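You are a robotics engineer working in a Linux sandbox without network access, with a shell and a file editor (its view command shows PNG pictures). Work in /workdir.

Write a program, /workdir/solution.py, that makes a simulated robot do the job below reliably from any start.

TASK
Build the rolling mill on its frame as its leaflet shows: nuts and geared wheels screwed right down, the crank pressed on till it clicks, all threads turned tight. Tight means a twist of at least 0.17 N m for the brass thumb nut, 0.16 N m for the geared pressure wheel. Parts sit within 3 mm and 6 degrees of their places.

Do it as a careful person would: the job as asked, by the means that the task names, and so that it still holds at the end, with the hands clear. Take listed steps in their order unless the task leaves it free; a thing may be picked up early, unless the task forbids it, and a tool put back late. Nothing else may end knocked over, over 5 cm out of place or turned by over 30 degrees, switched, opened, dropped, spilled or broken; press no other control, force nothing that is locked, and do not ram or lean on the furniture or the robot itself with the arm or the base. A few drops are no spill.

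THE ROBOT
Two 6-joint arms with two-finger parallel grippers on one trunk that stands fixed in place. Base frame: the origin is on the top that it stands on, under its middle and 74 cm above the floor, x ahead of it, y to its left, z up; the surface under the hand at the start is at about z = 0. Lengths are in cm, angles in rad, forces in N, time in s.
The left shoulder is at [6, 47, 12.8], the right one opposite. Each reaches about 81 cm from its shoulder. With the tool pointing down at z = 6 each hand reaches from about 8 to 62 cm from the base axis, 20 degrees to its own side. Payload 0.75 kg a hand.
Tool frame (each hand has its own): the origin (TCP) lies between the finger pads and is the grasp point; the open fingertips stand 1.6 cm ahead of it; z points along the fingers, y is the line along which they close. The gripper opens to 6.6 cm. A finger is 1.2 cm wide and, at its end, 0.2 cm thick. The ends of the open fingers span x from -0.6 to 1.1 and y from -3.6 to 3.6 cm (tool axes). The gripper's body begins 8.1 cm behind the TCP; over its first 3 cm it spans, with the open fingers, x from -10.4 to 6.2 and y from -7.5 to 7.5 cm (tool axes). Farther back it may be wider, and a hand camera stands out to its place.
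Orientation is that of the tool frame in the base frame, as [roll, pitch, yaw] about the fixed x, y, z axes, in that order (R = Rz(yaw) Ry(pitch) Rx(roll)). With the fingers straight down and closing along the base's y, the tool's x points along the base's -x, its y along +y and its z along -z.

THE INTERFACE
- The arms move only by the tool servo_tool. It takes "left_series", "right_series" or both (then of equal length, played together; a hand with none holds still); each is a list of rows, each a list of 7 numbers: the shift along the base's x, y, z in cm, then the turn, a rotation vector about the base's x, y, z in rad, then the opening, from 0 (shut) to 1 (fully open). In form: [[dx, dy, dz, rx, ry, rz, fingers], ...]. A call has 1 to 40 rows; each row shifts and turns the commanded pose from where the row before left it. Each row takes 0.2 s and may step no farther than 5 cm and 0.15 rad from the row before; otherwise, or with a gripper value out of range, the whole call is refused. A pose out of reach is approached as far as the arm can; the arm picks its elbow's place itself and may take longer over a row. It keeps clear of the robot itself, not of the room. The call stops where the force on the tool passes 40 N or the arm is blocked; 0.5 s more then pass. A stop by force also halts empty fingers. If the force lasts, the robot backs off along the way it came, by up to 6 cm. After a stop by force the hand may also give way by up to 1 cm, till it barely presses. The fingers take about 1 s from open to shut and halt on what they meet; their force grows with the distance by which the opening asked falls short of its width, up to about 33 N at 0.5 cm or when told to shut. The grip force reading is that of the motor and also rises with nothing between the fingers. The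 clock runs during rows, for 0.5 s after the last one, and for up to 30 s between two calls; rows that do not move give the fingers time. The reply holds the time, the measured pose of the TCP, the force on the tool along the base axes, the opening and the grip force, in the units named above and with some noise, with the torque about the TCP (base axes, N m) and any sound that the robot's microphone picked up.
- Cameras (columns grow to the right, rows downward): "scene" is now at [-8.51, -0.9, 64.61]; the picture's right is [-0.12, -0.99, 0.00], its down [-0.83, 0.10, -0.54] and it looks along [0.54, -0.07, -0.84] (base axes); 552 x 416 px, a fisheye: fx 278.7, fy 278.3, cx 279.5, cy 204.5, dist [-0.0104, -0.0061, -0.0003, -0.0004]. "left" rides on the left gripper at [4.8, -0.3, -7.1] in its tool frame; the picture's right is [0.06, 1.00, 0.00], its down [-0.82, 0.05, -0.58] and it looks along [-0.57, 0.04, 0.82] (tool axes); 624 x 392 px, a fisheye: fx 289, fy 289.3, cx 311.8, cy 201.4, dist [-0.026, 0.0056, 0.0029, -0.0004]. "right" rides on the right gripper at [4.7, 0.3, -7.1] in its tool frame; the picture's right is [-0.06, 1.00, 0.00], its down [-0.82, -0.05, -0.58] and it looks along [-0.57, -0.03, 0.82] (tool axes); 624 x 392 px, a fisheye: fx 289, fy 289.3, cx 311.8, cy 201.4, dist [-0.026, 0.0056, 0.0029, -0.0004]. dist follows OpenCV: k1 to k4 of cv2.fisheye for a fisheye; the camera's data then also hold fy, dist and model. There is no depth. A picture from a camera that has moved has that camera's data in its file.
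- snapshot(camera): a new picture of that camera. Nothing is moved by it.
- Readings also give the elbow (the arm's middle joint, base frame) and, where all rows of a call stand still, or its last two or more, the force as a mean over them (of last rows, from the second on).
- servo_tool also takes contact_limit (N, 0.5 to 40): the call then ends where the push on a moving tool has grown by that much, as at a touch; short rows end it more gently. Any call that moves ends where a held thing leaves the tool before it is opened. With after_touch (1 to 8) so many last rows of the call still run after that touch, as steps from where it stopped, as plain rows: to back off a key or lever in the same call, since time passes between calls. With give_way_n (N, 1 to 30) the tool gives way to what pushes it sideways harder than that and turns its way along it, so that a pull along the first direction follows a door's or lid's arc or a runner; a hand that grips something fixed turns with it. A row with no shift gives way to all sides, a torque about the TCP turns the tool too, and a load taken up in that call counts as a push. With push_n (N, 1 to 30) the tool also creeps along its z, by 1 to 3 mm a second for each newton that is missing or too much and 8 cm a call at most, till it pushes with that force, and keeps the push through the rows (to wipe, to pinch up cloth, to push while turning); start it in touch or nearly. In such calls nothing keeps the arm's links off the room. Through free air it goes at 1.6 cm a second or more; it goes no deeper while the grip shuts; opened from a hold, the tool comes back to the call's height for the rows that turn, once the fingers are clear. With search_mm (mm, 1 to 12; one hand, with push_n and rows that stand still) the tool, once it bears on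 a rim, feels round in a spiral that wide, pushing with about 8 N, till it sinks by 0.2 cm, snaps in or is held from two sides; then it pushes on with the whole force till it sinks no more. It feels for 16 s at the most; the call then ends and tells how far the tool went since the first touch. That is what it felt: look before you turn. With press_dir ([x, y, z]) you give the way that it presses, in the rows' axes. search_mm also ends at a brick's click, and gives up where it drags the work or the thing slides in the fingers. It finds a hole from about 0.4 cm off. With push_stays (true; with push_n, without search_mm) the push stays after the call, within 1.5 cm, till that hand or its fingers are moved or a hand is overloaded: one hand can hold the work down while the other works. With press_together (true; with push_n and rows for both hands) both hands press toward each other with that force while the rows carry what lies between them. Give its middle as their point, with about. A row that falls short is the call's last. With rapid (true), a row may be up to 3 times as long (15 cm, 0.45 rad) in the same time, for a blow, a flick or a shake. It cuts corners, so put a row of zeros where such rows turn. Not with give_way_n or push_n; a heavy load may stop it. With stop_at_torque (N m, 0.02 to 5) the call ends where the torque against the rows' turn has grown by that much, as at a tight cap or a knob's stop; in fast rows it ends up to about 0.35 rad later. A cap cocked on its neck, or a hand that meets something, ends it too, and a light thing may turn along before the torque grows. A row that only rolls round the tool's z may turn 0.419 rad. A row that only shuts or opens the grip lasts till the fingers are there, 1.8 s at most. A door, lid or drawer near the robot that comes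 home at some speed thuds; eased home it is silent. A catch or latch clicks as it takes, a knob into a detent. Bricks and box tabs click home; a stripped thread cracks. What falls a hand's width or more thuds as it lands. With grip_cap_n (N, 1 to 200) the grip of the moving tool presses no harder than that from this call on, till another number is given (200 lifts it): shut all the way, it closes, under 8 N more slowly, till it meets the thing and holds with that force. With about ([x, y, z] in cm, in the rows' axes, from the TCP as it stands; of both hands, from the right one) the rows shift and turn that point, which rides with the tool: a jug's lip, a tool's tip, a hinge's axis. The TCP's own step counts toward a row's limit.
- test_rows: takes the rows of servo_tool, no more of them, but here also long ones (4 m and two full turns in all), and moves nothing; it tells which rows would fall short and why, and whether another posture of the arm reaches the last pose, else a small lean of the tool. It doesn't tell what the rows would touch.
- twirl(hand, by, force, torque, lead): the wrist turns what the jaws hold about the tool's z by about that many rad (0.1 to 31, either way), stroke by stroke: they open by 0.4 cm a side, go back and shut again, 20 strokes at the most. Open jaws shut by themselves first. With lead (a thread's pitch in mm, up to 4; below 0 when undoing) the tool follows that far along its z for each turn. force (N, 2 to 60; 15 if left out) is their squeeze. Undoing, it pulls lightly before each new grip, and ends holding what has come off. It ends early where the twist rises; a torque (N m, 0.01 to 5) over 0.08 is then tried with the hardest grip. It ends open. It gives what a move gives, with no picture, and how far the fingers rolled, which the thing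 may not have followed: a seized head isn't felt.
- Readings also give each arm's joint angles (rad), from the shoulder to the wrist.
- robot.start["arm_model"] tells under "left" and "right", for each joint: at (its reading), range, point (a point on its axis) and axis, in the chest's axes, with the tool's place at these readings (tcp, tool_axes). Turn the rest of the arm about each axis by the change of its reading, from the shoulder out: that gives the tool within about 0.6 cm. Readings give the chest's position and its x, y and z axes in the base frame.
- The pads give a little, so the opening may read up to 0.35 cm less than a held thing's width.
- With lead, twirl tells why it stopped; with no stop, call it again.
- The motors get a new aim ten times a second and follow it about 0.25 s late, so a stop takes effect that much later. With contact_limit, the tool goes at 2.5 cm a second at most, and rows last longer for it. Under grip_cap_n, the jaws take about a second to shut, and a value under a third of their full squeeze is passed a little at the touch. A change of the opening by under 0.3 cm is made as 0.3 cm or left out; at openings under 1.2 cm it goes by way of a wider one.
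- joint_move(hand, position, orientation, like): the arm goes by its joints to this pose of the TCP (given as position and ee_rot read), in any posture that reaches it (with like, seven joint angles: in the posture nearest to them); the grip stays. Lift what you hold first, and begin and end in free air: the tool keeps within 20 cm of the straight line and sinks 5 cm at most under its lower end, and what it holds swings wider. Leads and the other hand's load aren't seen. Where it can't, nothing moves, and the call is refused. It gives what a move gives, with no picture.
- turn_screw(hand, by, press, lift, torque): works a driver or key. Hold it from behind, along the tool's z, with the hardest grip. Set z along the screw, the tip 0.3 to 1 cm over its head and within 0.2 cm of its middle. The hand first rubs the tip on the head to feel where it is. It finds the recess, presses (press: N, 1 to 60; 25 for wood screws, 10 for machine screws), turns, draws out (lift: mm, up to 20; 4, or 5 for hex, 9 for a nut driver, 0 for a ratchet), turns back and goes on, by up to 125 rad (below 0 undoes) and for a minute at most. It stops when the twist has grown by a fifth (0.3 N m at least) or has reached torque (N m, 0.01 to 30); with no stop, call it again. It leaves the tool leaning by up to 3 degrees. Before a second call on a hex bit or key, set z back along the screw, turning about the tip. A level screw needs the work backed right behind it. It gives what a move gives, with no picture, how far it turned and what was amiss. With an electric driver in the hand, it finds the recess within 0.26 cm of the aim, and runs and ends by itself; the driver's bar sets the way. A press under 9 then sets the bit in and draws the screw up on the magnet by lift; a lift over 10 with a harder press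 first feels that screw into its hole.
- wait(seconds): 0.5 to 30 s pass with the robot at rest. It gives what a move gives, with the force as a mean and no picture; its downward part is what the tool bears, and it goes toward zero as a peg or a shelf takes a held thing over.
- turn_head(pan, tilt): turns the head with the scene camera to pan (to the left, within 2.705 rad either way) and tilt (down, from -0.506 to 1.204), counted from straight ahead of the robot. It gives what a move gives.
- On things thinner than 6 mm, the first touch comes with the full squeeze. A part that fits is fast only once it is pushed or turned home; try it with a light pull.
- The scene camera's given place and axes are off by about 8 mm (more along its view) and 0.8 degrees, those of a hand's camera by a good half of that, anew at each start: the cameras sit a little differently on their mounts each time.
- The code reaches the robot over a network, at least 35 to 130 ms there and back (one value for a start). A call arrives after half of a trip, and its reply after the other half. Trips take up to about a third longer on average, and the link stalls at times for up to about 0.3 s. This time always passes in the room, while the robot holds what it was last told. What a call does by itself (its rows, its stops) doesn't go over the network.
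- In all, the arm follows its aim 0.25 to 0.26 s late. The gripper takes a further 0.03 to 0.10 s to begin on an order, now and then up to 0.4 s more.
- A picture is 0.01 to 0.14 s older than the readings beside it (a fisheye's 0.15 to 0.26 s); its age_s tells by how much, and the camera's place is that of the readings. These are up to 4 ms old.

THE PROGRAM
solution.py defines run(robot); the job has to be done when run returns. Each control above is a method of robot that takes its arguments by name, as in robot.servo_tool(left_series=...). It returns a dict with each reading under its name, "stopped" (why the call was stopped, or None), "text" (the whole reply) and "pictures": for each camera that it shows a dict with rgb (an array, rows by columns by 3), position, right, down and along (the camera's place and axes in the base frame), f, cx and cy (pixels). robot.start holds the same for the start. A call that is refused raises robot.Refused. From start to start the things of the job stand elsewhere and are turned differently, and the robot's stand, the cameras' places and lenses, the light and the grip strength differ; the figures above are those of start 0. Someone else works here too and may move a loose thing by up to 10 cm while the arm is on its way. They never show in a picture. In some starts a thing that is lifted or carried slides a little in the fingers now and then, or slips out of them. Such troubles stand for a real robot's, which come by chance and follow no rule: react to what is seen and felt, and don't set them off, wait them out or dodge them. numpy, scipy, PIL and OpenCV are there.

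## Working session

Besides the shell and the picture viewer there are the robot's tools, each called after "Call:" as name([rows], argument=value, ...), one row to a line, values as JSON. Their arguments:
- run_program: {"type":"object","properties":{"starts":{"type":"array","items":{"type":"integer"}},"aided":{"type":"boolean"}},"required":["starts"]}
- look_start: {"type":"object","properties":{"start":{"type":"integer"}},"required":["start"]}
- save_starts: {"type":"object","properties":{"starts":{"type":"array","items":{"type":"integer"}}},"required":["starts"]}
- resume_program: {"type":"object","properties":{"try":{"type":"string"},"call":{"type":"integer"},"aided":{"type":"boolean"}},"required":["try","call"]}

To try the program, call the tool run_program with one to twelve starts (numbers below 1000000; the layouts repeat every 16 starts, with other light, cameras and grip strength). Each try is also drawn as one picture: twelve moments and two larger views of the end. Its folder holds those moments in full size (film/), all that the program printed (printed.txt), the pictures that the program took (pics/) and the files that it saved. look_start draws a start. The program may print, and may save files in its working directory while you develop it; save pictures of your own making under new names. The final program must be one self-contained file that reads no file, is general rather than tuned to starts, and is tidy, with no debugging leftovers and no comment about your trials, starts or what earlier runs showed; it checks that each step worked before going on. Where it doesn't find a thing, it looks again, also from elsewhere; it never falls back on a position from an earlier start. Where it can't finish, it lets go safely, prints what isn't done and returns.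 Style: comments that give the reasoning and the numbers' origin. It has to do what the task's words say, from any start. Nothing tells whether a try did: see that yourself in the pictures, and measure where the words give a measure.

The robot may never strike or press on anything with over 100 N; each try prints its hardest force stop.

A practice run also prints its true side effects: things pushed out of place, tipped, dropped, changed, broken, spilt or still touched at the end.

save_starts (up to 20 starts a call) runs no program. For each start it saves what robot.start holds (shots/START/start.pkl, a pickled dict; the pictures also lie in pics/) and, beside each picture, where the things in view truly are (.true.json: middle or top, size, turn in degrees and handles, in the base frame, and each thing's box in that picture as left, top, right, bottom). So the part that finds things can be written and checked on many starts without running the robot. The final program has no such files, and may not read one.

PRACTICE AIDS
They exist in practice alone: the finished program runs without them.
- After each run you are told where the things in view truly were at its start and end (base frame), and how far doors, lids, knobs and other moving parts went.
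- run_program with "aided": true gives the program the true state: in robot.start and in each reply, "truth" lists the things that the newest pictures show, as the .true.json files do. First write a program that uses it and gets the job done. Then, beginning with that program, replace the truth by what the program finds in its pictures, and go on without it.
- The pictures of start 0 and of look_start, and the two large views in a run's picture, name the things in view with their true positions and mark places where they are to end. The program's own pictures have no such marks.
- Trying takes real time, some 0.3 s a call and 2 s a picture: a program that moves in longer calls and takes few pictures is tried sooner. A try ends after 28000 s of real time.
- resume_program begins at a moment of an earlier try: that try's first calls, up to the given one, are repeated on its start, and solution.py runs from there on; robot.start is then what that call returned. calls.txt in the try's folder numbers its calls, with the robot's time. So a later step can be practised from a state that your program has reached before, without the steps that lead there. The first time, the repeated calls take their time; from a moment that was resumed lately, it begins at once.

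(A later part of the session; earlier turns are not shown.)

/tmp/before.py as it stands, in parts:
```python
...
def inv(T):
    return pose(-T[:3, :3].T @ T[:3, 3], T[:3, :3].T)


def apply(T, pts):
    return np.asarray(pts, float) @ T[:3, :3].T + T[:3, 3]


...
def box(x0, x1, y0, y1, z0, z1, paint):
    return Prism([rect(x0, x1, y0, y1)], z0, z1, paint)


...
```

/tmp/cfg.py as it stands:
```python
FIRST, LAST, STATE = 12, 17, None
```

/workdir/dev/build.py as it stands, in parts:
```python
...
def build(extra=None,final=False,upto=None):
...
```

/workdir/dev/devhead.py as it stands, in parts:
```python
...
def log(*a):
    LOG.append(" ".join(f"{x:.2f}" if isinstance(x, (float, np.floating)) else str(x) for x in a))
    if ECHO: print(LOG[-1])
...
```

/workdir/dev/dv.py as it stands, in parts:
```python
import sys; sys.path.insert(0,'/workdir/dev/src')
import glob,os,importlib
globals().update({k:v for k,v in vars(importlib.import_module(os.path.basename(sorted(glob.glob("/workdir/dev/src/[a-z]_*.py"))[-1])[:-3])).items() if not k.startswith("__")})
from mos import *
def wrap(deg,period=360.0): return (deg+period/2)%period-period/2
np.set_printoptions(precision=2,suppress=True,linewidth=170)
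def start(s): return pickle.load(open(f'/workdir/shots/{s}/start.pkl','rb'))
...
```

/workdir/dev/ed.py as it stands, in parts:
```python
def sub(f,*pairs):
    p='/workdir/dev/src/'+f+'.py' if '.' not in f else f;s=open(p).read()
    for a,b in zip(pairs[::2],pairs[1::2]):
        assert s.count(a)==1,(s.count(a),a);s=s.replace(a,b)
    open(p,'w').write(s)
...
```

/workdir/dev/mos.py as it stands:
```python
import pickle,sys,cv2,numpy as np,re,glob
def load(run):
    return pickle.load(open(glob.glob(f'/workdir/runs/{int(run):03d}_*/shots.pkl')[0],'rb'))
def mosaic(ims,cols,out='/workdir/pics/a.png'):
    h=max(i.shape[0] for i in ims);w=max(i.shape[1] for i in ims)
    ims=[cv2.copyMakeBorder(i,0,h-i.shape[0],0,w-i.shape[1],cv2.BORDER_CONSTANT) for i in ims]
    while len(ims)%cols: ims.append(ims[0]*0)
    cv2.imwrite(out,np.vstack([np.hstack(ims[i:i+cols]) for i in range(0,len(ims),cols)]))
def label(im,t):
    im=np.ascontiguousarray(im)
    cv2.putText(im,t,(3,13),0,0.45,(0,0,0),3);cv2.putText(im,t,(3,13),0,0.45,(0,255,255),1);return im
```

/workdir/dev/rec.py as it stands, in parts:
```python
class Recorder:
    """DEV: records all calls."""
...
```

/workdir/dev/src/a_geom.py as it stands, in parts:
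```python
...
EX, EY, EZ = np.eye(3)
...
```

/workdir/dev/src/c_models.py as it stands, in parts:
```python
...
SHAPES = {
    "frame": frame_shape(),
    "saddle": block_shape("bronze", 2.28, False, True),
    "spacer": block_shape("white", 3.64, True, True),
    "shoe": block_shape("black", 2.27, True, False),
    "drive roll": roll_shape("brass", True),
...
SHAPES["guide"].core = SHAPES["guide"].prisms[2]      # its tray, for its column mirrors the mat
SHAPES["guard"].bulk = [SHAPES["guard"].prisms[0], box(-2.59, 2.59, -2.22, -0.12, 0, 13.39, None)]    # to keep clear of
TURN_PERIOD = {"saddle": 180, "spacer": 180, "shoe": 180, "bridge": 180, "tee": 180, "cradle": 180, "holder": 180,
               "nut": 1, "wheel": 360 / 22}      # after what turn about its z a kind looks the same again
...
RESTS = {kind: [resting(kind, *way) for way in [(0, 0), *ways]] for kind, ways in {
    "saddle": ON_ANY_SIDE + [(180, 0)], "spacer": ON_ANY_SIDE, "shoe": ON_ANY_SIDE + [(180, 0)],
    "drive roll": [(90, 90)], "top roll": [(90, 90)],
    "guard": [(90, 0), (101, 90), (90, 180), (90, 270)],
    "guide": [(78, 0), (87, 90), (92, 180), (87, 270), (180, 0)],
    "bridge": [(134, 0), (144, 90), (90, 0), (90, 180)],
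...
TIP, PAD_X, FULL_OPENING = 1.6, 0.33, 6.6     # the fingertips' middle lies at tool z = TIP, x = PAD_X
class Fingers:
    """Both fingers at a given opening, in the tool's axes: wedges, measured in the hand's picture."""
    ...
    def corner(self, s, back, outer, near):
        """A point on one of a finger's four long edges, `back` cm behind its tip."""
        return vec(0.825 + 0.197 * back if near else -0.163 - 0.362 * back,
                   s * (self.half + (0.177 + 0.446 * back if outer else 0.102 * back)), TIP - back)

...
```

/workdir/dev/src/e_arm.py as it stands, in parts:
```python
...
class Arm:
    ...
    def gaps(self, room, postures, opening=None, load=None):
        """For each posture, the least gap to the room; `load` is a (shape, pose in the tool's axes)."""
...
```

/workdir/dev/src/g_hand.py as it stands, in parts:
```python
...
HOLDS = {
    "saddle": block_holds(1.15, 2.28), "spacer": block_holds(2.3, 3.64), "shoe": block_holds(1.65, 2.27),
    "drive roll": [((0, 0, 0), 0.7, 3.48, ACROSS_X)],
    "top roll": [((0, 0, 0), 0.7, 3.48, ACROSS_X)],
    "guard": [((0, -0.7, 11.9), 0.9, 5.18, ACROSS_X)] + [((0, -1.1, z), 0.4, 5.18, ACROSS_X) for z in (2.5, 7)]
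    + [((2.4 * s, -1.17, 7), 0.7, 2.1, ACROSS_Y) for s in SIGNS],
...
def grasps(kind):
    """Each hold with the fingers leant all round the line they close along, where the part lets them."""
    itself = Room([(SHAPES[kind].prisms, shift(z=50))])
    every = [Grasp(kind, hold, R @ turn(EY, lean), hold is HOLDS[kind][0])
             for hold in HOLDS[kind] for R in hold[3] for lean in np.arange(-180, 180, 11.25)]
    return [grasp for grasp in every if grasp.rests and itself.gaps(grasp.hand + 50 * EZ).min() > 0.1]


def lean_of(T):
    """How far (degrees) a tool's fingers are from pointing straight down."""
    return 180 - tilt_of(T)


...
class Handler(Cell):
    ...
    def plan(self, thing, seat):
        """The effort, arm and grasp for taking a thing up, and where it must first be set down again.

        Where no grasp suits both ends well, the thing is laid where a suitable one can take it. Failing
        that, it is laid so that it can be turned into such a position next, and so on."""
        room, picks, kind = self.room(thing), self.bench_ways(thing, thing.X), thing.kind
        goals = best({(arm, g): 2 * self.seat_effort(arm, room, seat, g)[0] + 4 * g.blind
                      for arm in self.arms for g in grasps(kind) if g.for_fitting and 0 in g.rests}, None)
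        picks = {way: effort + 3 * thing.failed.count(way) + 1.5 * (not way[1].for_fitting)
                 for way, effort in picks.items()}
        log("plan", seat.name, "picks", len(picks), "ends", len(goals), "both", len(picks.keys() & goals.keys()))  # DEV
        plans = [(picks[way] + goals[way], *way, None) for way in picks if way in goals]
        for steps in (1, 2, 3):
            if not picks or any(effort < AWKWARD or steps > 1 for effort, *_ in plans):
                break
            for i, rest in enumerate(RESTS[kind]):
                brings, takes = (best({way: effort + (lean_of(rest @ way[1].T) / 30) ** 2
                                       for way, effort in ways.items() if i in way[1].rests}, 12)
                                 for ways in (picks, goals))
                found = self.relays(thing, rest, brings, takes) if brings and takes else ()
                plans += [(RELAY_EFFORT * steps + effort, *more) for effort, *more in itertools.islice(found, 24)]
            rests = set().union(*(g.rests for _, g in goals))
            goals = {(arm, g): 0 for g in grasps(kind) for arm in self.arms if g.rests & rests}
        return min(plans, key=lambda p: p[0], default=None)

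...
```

View /workdir/pics/a.png

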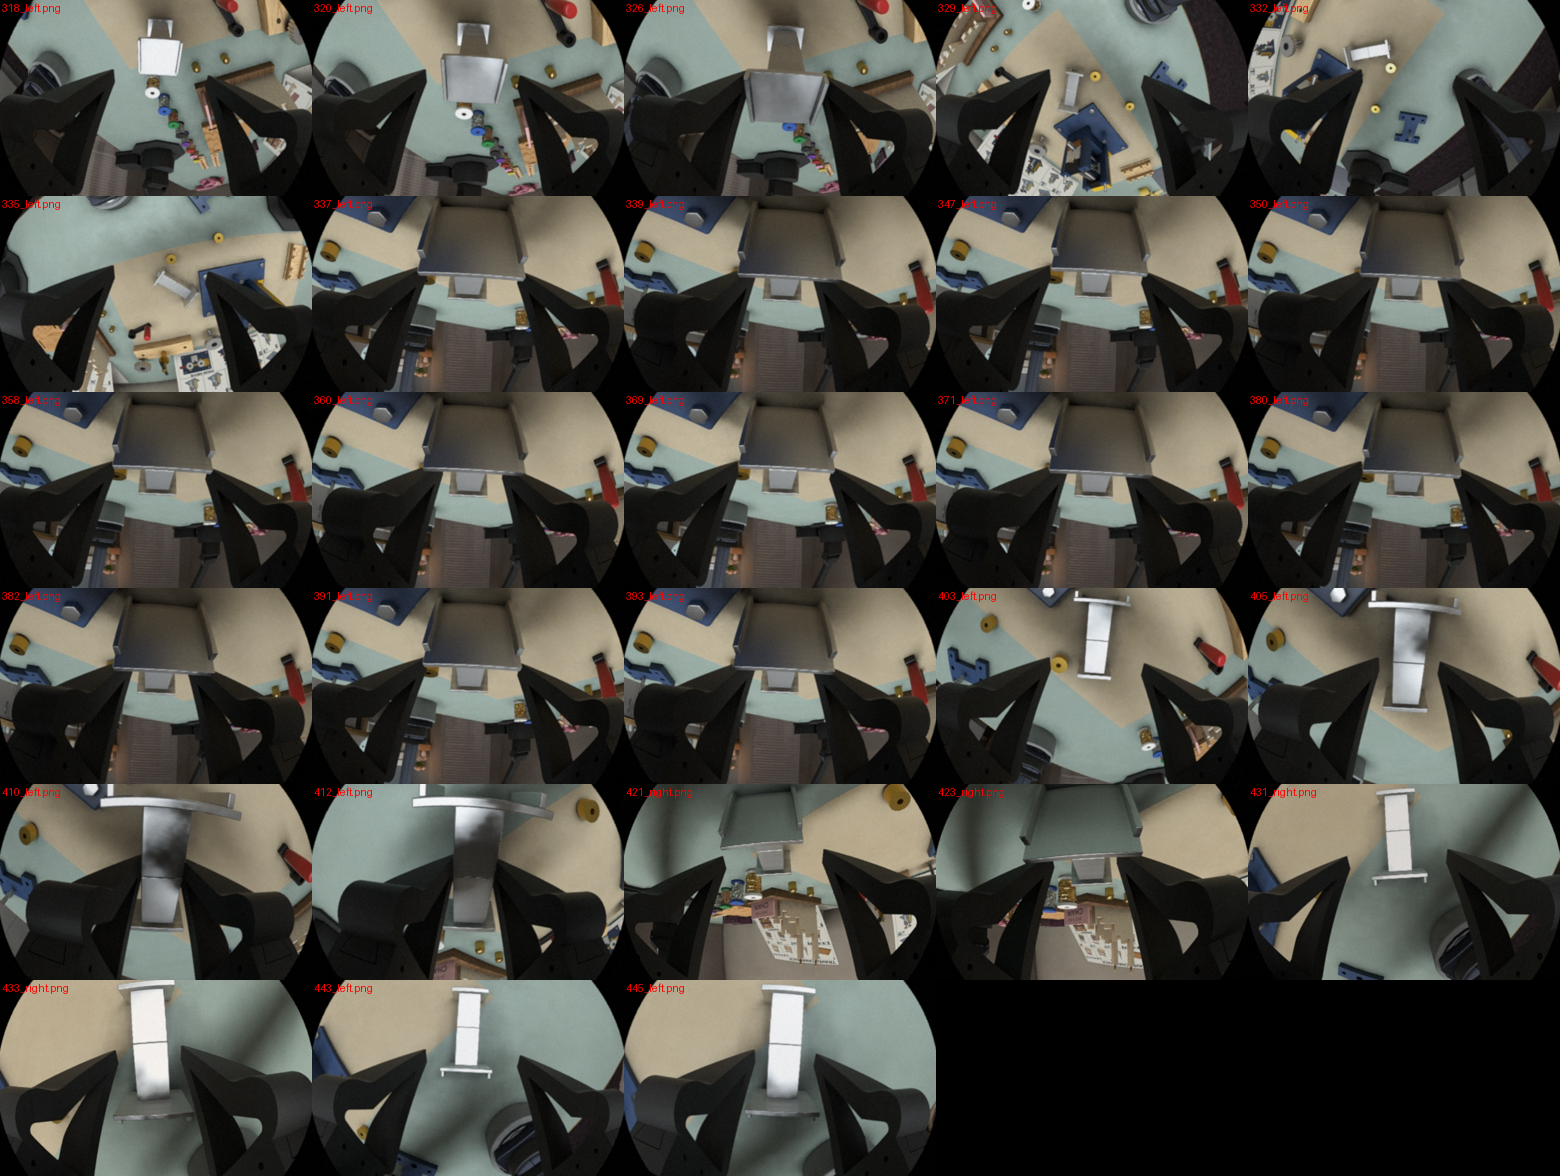

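```bash
cd /workdir/dev; sed -n '/^class Fingers/,$p' src/c_models.py; sed -n '/^class Shape/,$p' src/b_shape.py | grep -v '^\s*$' | head -110
```

```text
class Fingers:
    """Both fingers at a given opening, in the tool's axes: wedges, measured in the hand's picture."""

    def __init__(self, opening):
        self.half = opening / 2
        self.middle = vec(PAD_X, 0, TIP)

    def corner(self, s, back, outer, near):
        """A point on one of a finger's four long edges, `back` cm behind its tip."""
        return vec(0.825 + 0.197 * back if near else -0.163 - 0.362 * back,
                   s * (self.half + (0.177 + 0.446 * back if outer else 0.102 * back)), TIP - back)

    def seen_edges(self, eye):
        p, t = [], []
        for s in SIGNS:
            for a, b, n in (((0.1, 0, 0), (7, 0, 0), 50), ((0.1, 1, 1), (5, 1, 1), 50), ((0, 0, 0), (0, 0, 1), 12)):
                a, b = self.corner(s, *a), self.corner(s, *b)
                p += [a + k * (b - a) for k in spread(0, 1, 1 / n)]
                t += [unit(b - a)] * n
        return np.array(p), np.array(t), np.ones(len(p), bool)

    def hull(self):
        """Points over the fingers, with their knuckles and the carriages behind those."""
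        points = []
        for s, outer, back in itertools.product(SIGNS, (0, 1),
                                                (0, 0.6, 1.2, 1.9, 2.6, 3.4, 4.2, 5, 5.8, 6.6, 7.6, 8.6, 9.6)):
            a, b = (self.corner(s, min(back, 6.6), outer, near) for near in (0, 1))
            points += [(x, a[1], TIP - back) for x in np.linspace(a[0], 2.8 if back > 5 else b[0], 2 + outer)]
        return np.array(points)

    def hides(self, pts, eye, margin=0.06):
        hidden = np.zeros(len(pts), bool)
        for s in SIGNS:
            flanks = [(0, -s, -0.102, self.half), (0, s, 0.446, -self.half - 0.177), (-1, 0, 0.362, -0.163)]
            wedge = flanks + [(1, 0, 0.197, -0.825), (0, 0, 1, 0), (0, 0, -1, -12)]
            knuckle = flanks + [(1, 0, 0, -2.9), (0, 0, 1, 5.3), (0.7, 0, 0.7, 2.3), (0, 0, -1, -12)]
            for planes in (np.array(wedge), np.array(knuckle)):
                a = (pts - TIP * EZ) @ planes[:, :3].T + planes[:, 3] - margin
                b = (eye - TIP * EZ) @ planes[:, :3].T + planes[:, 3] - margin
                t = a / (a - b + 1e-12)
                enter = np.where(a > 0, np.where(b < 0, t, 2), 0).max(1)
                hidden |= enter < np.where((a <= 0) & (b > 0), t, 1).min(1)
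        return hidden


class Shape:
    """A union of prisms. Those in `vague` hide things and have a colour, but no edge to go by."""
    def __init__(self, prisms, vague=(), gap=0.12):
        self.prisms = self.bulk = [*prisms, *vague]
        p, t, n1, n2 = np.vstack([q.edges(gap) for q in prisms]).transpose(1, 0, 2)
        smooth = (n1 * n2).sum(1) > 0.85
        # Of the four quarters round an edge, one is filled at a ridge and three in a groove; two
        # make a flat seam and four lie inside, and neither of those shows.
        signs = np.array([(1, 1), (1, -1), (-1, 1), (-1, -1)])
        filled = np.array([self.holds(p + 0.011 * a * n1 + 0.012 * b * n2) for a, b in signs]).T
        keep = np.where(smooth, ~filled[:, 0], filled.sum(1) % 2 == 1)
        free = signs[np.argmin(filled, 1)]
        n1, n2 = n1 * free[:, :1], n2 * free[:, 1:]
        self.p, self.t, self.n1, self.n2, self.smooth = (a[keep] for a in (p, t, n1, n2, smooth))
        skins = [q.skin(3 * gap) for q in self.prisms]
        paint = np.concatenate([[q.paint] * len(s) for q, s in zip(self.prisms, skins)])
        p, n = np.vstack(skins).transpose(1, 0, 2)
        keep = ~self.holds(p + 0.02 * n)
        self.skin, self.skin_normal, self.skin_paint = p[keep], n[keep], paint[keep]
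        self.lo, self.hi = self.skin.min(0), self.skin.max(0)
        self.floor = min(self.lo[2], 0.0)       # the height of the bench when it stands there
        self.core = max(self.prisms, key=lambda q: np.prod(q.hi - q.lo))
        self.middle, self.radius = (self.lo + self.hi) / 2, norm(self.hi - self.lo) / 2
    def holds(self, pts):
        return np.any([q.holds(pts) for q in self.prisms], 0)
    def hides(self, pts, eye):
        d = pts - eye
        s = np.clip(d @ (self.middle - eye) / (d * d).sum(1), 0, 1)
        near = np.flatnonzero(np.linalg.norm(eye + s[:, None] * d - self.middle, axis=1) < self.radius)
        hidden = np.zeros(len(pts), bool)
        for q in self.prisms:
            if len(near):
                hit = q.hides(pts[near], eye)
                hidden[near[hit]] = True
                near = near[~hit]
        return hidden
    def seen_edges(self, eye):
        """Points and tangents of the edges seen from the eye, and which of them are outline."""
        to_eye = eye - self.p
        f1, f2 = (to_eye * self.n1).sum(1) > 0, (to_eye * self.n2).sum(1) > 0
        i = np.flatnonzero(np.where(self.smooth, f1 != f2, f1 | f2))
        i = i[~self.hides(self.p[i] + 0.015 * (self.n1[i] + self.n2[i]), eye)]
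        return self.p[i], self.t[i], (f1 != f2)[i]
    def seen_skin(self, eye):
        """Points and paints of the faces seen from the eye."""
        to_eye = eye - self.skin
        i = np.flatnonzero((to_eye * self.skin_normal).sum(1) > 0.2 * np.linalg.norm(to_eye, axis=1))
        i = i[~self.hides(self.skin[i] + 0.03 * self.skin_normal[i], eye)]
        return self.skin[i], self.skin_paint[i]
def hidden_by(others, pts, eye):
    """Which points are hidden by any of the (shape, pose) pairs."""
    hidden = np.zeros(len(pts), bool)
    for shape, X in others:
        back = inv(X)
        hidden |= shape.hides(apply(back, pts), apply(back, eye))
    return hidden
class Room:
    """What a hand must keep clear of: the bench, and the boxes or cylinders round some prisms."""
    FAR = 3.0       # gaps wider than this are not told apart
    def __init__(self, placed):
        prisms = [(q, X @ q.T @ pose((q.lo + q.hi) / 2)) for group, X in placed for q in group]
        self.T = np.array([T for _, T in prisms])
        self.half = np.array([(q.hi - q.lo) / 2 for q, _ in prisms])
        self.is_round = np.array([q.is_round for q, _ in prisms])
        extent = np.einsum("mij,mj->mi", np.abs(self.T[:, :3, :3]), self.half) + self.FAR
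        self.lo, self.hi = self.T[:, :3, 3] - extent, self.T[:, :3, 3] + extent
    def gaps(self, pts, radii=0.0):
        """How far balls of those radii round the points are from everything."""
        p, r = pts.reshape(-1, 3), np.broadcast_to(radii, pts.shape[:-1]).ravel()
        gap, lo, hi = np.minimum(p[:, 2] - r, self.FAR), p - r[:, None], p + r[:, None]
        near = np.flatnonzero(((hi.max(0) > self.lo) & (lo.min(0) < self.hi)).all(1))
        i, m = np.nonzero((lo[:, 2:] < self.hi[near, 2]) & (lo[:, 1:2] < self.hi[near, 1])
                          & (hi[:, 1:2] > self.lo[near, 1]) & (lo[:, :1] < self.hi[near, 0])
                          & (hi[:, :1] > self.lo[near, 0]))
        m = near[m]
        local = np.abs(np.einsum("nji,nj->ni", self.T[m, :3, :3], p[i] - self.T[m, :3, 3]))
        local[:, 0] = np.where(self.is_round[m], np.hypot(local[:, 0], local[:, 1]), local[:, 0])
        local[:, 1] *= ~self.is_round[m]
        out = local - self.half[m]
        np.minimum.at(gap, i, np.linalg.norm(np.maximum(out, 0), axis=1) + np.minimum(out.max(1), 0) - r[i])
        return gap.reshape(pts.shape[:-1])
```

```bash
cd /workdir/dev; cat > t112.py <<'E'
from dv import *
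def span(pts,m):
    x,y,back=pts[:,0],np.abs(pts[:,1]),TIP-pts[:,2]
    between=(back>0)&(x>-0.163-0.362*back-m)&(x<np.where(back>5,2.8,0.825+0.197*back)+m)
    return 2*(y-0.102*back)[between].max(initial=0)
for kind in HOLDS:
    G=grasps(kind); sh=SHAPES[kind]; P=np.vstack([sh.p,sh.skin])
    for m in (0,0.15,0.3):
        bad=[g for g in G if span(apply(inv(g.T),P),m)>g.width+0.12]
        print(kind,m,len(G),len(bad),sum(g.for_fitting for g in bad), sorted({(g.width,round(lean_of(g.T)),round(span(apply(inv(g.T),P),m),1)) for g in bad})[:9] if m==0.15 else '') if bad else None
E
python t112.py | sed 's/np.float64//g' | cut -c1-260
```

```text
guard 0 224 2 0 
guard 0.15 224 2 0 [(2.1, 158, (5.6))]
guard 0.3 224 2 0 
guide 0 124 23 0 
guide 0.15 124 24 0 [(2.18, 11, (6.1)), (2.18, 22, (6.1)), (2.18, 34, (6.0)), (2.18, 56, (5.7)), (2.18, 56, (5.8)), (2.18, 135, (2.3)), (2.18, 146, (2.3)), (2.18, 158, (2.3)), (2.18, 169, (2.3))]
guide 0.3 124 26 0 
bridge 0 140 118 3 
bridge 0.15 140 118 3 [(2.4, 11, (18.8)), (2.4, 22, (18.8)), (2.4, 34, (18.8)), (2.4, 45, (18.8)), (2.4, 56, (18.8)), (2.4, 67, (18.8)), (2.4, 79, (18.8)), (2.4, 90, (18.8)), (2.4, 101, (18.8))]
bridge 0.3 140 118 3 
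wheel 0.15 454 10 0 [(0.96, 90, (2.2)), (0.96, 90, (2.4)), (0.96, 90, (2.5)), (0.96, 90, (2.6))]
wheel 0.3 454 10 0 
tee 0 148 56 0 
tee 0.15 148 66 0 [(2.84, 0, (5.8)), (2.84, 11, (3.3)), (2.84, 11, (5.8)), (2.84, 22, (3.2)), (2.84, 22, (5.3)), (2.84, 34, (3.2)), (2.84, 34, (5.3)), (2.84, 34, (5.8)), (2.84, 45, (3.2))]
tee 0.3 148 68 0 
crank 0 214 18 0 
crank 0.15 214 28 0 [(1.7, 56, (10.2)), (1.7, 56, (12.5)), (1.7, 56, (13.6)), (1.7, 67, (13.7)), (1.7, 79, (13.7)), (1.7, 90, (13.7)), (1.7, 101, (13.7)), (1.7, 112, (13.6)), (1.7, 124, (13.6))]
crank 0.3 214 32 0 
```

```bash
cd /workdir/dev; cat > t112.py <<'E'
from dv import *
def swept(pts,g,m,op):
    x,y,back=pts[:,0],np.abs(pts[:,1]),np.minimum(TIP-pts[:,2],6.6)
    return ((back>0)&(x>-0.163-0.362*back-m)&(x<np.where(back>5,2.8,0.825+0.197*back)+m)&(y>g.width/2+0.1+0.102*back)&(y<op/2+0.177+0.446*back)).sum()
for kind in HOLDS:
    G=grasps(kind); sh=SHAPES[kind]; P=sh.p
    for m,o in ((0,'loose'),(0.2,'loose'),(0.2,'wide')):
        bad=[g for g in G if swept(apply(inv(g.T),P),g,m,getattr(g,o))]
        print(kind,m,o,len(G),len(bad),[(round(lean_of(g.T)),g.rests) for g in bad if g.for_fitting], sorted({(g.width,round(lean_of(g.T))) for g in bad})[:12]) if bad else None
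E
python t112.py | sed 's/np.float64//g' | cut -c1-260; ls t*.py | tr '\n' ' '; grep -l "Monte\|drop" t*.py
```

```text
guard 0 loose 224 2 [] [(2.1, 158)]
guard 0.2 loose 224 2 [] [(2.1, 158)]
guard 0.2 wide 224 2 [] [(2.1, 158)]
guide 0 loose 124 15 [] [(2.18, 11), (2.18, 22), (2.18, 34), (2.18, 56), (2.36, 56), (2.36, 67), (2.36, 135), (2.36, 169)]
guide 0.2 loose 124 16 [] [(2.18, 11), (2.18, 22), (2.18, 34), (2.18, 56), (2.36, 45), (2.36, 56), (2.36, 67), (2.36, 135), (2.36, 169)]
guide 0.2 wide 124 16 [] [(2.18, 11), (2.18, 22), (2.18, 34), (2.18, 56), (2.36, 45), (2.36, 56), (2.36, 67), (2.36, 135), (2.36, 169)]
bridge 0 loose 140 3 [(135, {1, 2}), (135, {1}), (101, {2})] [(3.6, 101), (3.6, 135)]
bridge 0.2 loose 140 14 [(135, {1, 2}), (135, {1}), (101, {2})] [(2.4, 11), (2.4, 169), (3.6, 101), (3.6, 135)]
bridge 0.2 wide 140 14 [(135, {1, 2}), (135, {1}), (101, {2})] [(2.4, 11), (2.4, 169), (3.6, 101), (3.6, 135)]
wheel 0.2 loose 454 10 [] [(0.96, 90)]
wheel 0.2 wide 454 10 [] [(0.96, 90)]
tee 0 loose 148 56 [] [(2.84, 0), (2.84, 11), (2.84, 22), (2.84, 34), (2.84, 45), (2.84, 56), (2.84, 67)]
tee 0.2 loose 148 66 [] [(2.84, 0), (2.84, 11), (2.84, 22), (2.84, 34), (2.84, 45), (2.84, 56), (2.84, 67)]
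tee 0.2 wide 148 66 [] [(2.84, 0), (2.84, 11), (2.84, 22), (2.84, 34), (2.84, 45), (2.84, 56), (2.84, 67)]
crank 0 loose 214 2 [] [(2.0, 90)]
crank 0.2 loose 214 2 [] [(2.0, 90)]
crank 0.2 wide 214 2 [] [(2.0, 90)]
t1.py t10.py t109.py t11.py t110.py t111.py t112.py t12.py t13.py t14.py t15.py t16.py t17.py t18.py t19.py t2.py t20.py t21.py t22.py t23.py t24.py t25.py t26.py t27.py t28.py t29.py t3.py t30.py t31.py t32.py t33.py t34.py t35.py t36.py t4.py t40.py t41.py t42.py t43.py t44.py t5.py t50.py t51.py t52.py t53.py t54.py t55.py t56.py t57.py t58.py t59.py t6.py t60.py t61.py t62.py t63.py t64.py t7.py t8.py t9.py tt.py t58.py
```

```bash
cd /workdir/dev; python - <<'E'
from ed import sub
sub('src/c_models.py','''    def hides(self, pts, eye, margin=0.06):''','''    def sweep(self, pts, width):
        """Which points the fingers would meet as they shut to a width."""
        x, y, back = pts[:, 0], np.abs(pts[:, 1]), np.minimum(TIP - pts[:, 2], 6.6)
        (x0, inner, _), (x1, outer, _) = self.corner(1, back, 0, 0), self.corner(1, back, 1, 1)
        return ((back > 0) & (x > x0 - 0.2) & (x < np.where(back > 5, 2.8, x1) + 0.2)
                & (y > inner - self.half + width / 2 + 0.1) & (y < outer))

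    def hides(self, pts, eye, margin=0.06):''',
'''SHAPES["guard"].bulk = [SHAPES["guard"].prisms[0], box(-2.59, 2.59, -2.22, -0.12, 0, 13.39, None)]    # to keep clear of
''','''# Thin walls would slip between the points that stand for a hand, so it keeps clear of these instead.
SHAPES["guard"].bulk = [SHAPES["guard"].prisms[0], box(-2.59, 2.59, -2.22, -0.12, 0, 13.39, None)]
SHAPES["guide"].bulk = [*SHAPES["guide"].prisms[:2], box(-1.36, 3.48, -2.39, 2.39, 8.62, 9.54, None)]
''')
sub('src/g_hand.py','''    return [grasp for grasp in every if grasp.rests and itself.gaps(grasp.hand + 50 * EZ).min() > 0.1]
''','''    return [grasp for grasp in every if grasp.rests and itself.gaps(grasp.hand + 50 * EZ).min() > 0.1
            and not Fingers(grasp.wide).sweep(apply(inv(grasp.T), SHAPES[kind].p), grasp.width).any()]
''','''        picks = {way: effort + 3 * thing.failed.count(way) + 1.5 * (not way[1].for_fitting)
                 for way, effort in picks.items()}''','''        picks = {way: effort + 6 * thing.failed.count(way) + 1.5 * (not way[1].for_fitting)
                 for way, effort in picks.items() if thing.failed.count(way) < 3}''')
open('x_drop.py','w').write('''
DROPS = {"rng": None, "armed": False, "seen": set()}
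real_carry, real_get = Handler.carry, Recorder.__getattr__
def drop_carry(self, arm, X):
    if DROPS["rng"] is None: DROPS["rng"] = np.random.default_rng(int(self.robot.start["pictures"]["scene"]["rgb"].sum()) + SEED)
    if id(arm.held) not in DROPS["seen"]:
        DROPS["seen"].add(id(arm.held)); DROPS["armed"] = DROPS["rng"].random() < P_DROP.get(arm.held.kind, P_DROP[""]) and (arm.side, arm.held.grasp.wide)
    try: return real_carry(self, arm, X)
    finally: DROPS["armed"] = False
def drop_get(s, name):
    f = real_get(s, name)
    def g(**kw):
        if name != "servo_tool" or not DROPS["armed"] or DROPS["armed"][0] + "_series" not in kw: return f(**kw)
        (side, wide), DROPS["armed"] = DROPS["armed"], False
        rows = kw[side + "_series"]; k = int(DROPS["rng"].random() ** 1.5 * (len(rows) - 3))
        rows = [list(r) for r in rows[:k + 3]]
        for r in rows[k:]: r[6] = wide / 6.6
        log("DROP at row", k, "of", len(kw[side + "_series"]))
        return {**f(**{side + "_series": rows}), "stopped": "left the tool"}
    return g
Handler.carry, Recorder.__getattr__ = drop_carry, drop_get
''')
open('mkd.py','w').write('''import sys
from build import build
open('/tmp/cfg.py','w').write(f"FIRST, LAST, STATE, SEED, P_DROP = 0, 17, None, {sys.argv[1]}, {sys.argv[2]}\\n")
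build(['rec.py','/tmp/cfg.py','x_drop.py','x_job.py'])
''')
E
grep -n "^def vec" -A3 src/a_geom.py; python t112.py; python - <<'E'
import sys; sys.path.insert(0,'/workdir/dev')
from dv import *
for k in HOLDS: print(k,len(grasps(k)),[sum(i in g.rests for g in grasps(k)) for i in range(len(RESTS[k]))])
E
cat t58.py | cut -c1-200 | head -30; grep -h "left the tool" ../runs/02[5-8]*/log.txt | cut -c1-60 | head -20
```

```text
29:def vec(*a):
30-    return np.array(a, float)
31-
32-
saddle 348 [80, 70, 60, 70, 60, 80]
spacer 292 [80, 70, 60, 70, 60]
shoe 336 [80, 70, 60, 70, 60, 60]
drive roll 39 [20, 26]
top roll 39 [20, 26]
guard 222 [121, 23, 42, 23, 59]
guide 108 [31, 38, 15, 13, 15, 32]
bridge 126 [34, 50, 31, 52, 52]
nut 558 [288, 68, 68, 156]
wheel 444 [168, 88, 101, 101, 152]
tee 82 [66, 19, 20]
crank 212 [64, 35, 35, 72, 45]
# Monte Carlo: parts dropped near the frame at their stage -> is there a plan?
from dv import *
import builtins
rng=np.random.default_rng(int(sys.argv[2]));d=rec(27,sys.argv[1]);res={}
for si in (1,2,4,7,8,9,10,12,14,15,16):
    seat=SEATS[si];out=[]
    for n in range(8):
        j=load_state(Job,None,d['marks'][seat.name][1])
        t=[t for t in j.things if t.kind==seat.kind and not t.fitted][0];room=j.room(t)
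        while True:
            r=rng.integers(len(RESTS[t.kind]));p=rng.normal(size=2)*(9,12)
            X=flat(*p,rng.uniform(0,360))@shift(*-apply(RESTS[t.kind][r],t.shape.middle)[:2])@RESTS[t.kind][r]
            if -8.4<p[0]<5.4 and -9.4<p[1]<10.7: X=shift(z=PLATE_TOP)@X
            if room.gaps(apply(shift(z=.1)@X,t.shape.skin)).min()>0: break
        t.X=X;pl=j.plan(t,seat)
        out.append('ok' if pl else f"NO({p[0]:.0f},{p[1]:.0f} r{r} {LOG[-1].split('picks')[1].split()[0]})")
    print(seat.name,*out,flush=True)
#85 servo_tool t=170.3 stopped in row 5 (right hand): the he
#425 servo_tool t=776.5 stopped in row 4 (left hand): the he
#71 servo_tool t=169.1 stopped in row 6 (left hand): the hel
#612 servo_tool t=1185.4 stopped in row 6 (right hand): the 
#602 servo_tool t=1114.6 stopped in row 5 (left hand): the h
#716 servo_tool t=1330.3 stopped in row 14 (right hand): the
#372 servo_tool t=585.2 stopped in row 5 (right hand): the h
#388 servo_tool t=615.2 stopped in row 6 (right hand): the h
#404 servo_tool t=644.7 stopped in row 6 (right hand): the h
#372 servo_tool t=594.2 stopped in row 6 (right hand): the h
#545 servo_tool t=900.8 stopped in row 6 (right hand): the h
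```

```bash
cd /workdir/dev; python mkd.py 1 '{"":0.45,"drive roll":0.25,"top roll":0.25,"saddle":0.25,"spacer":0.25,"shoe":0.25,"guide":0.8,"guard":0.6,"bridge":0.7,"tee":0.8,"crank":0.8,"wheel":0.6}'
```

```text
2395 lines
```

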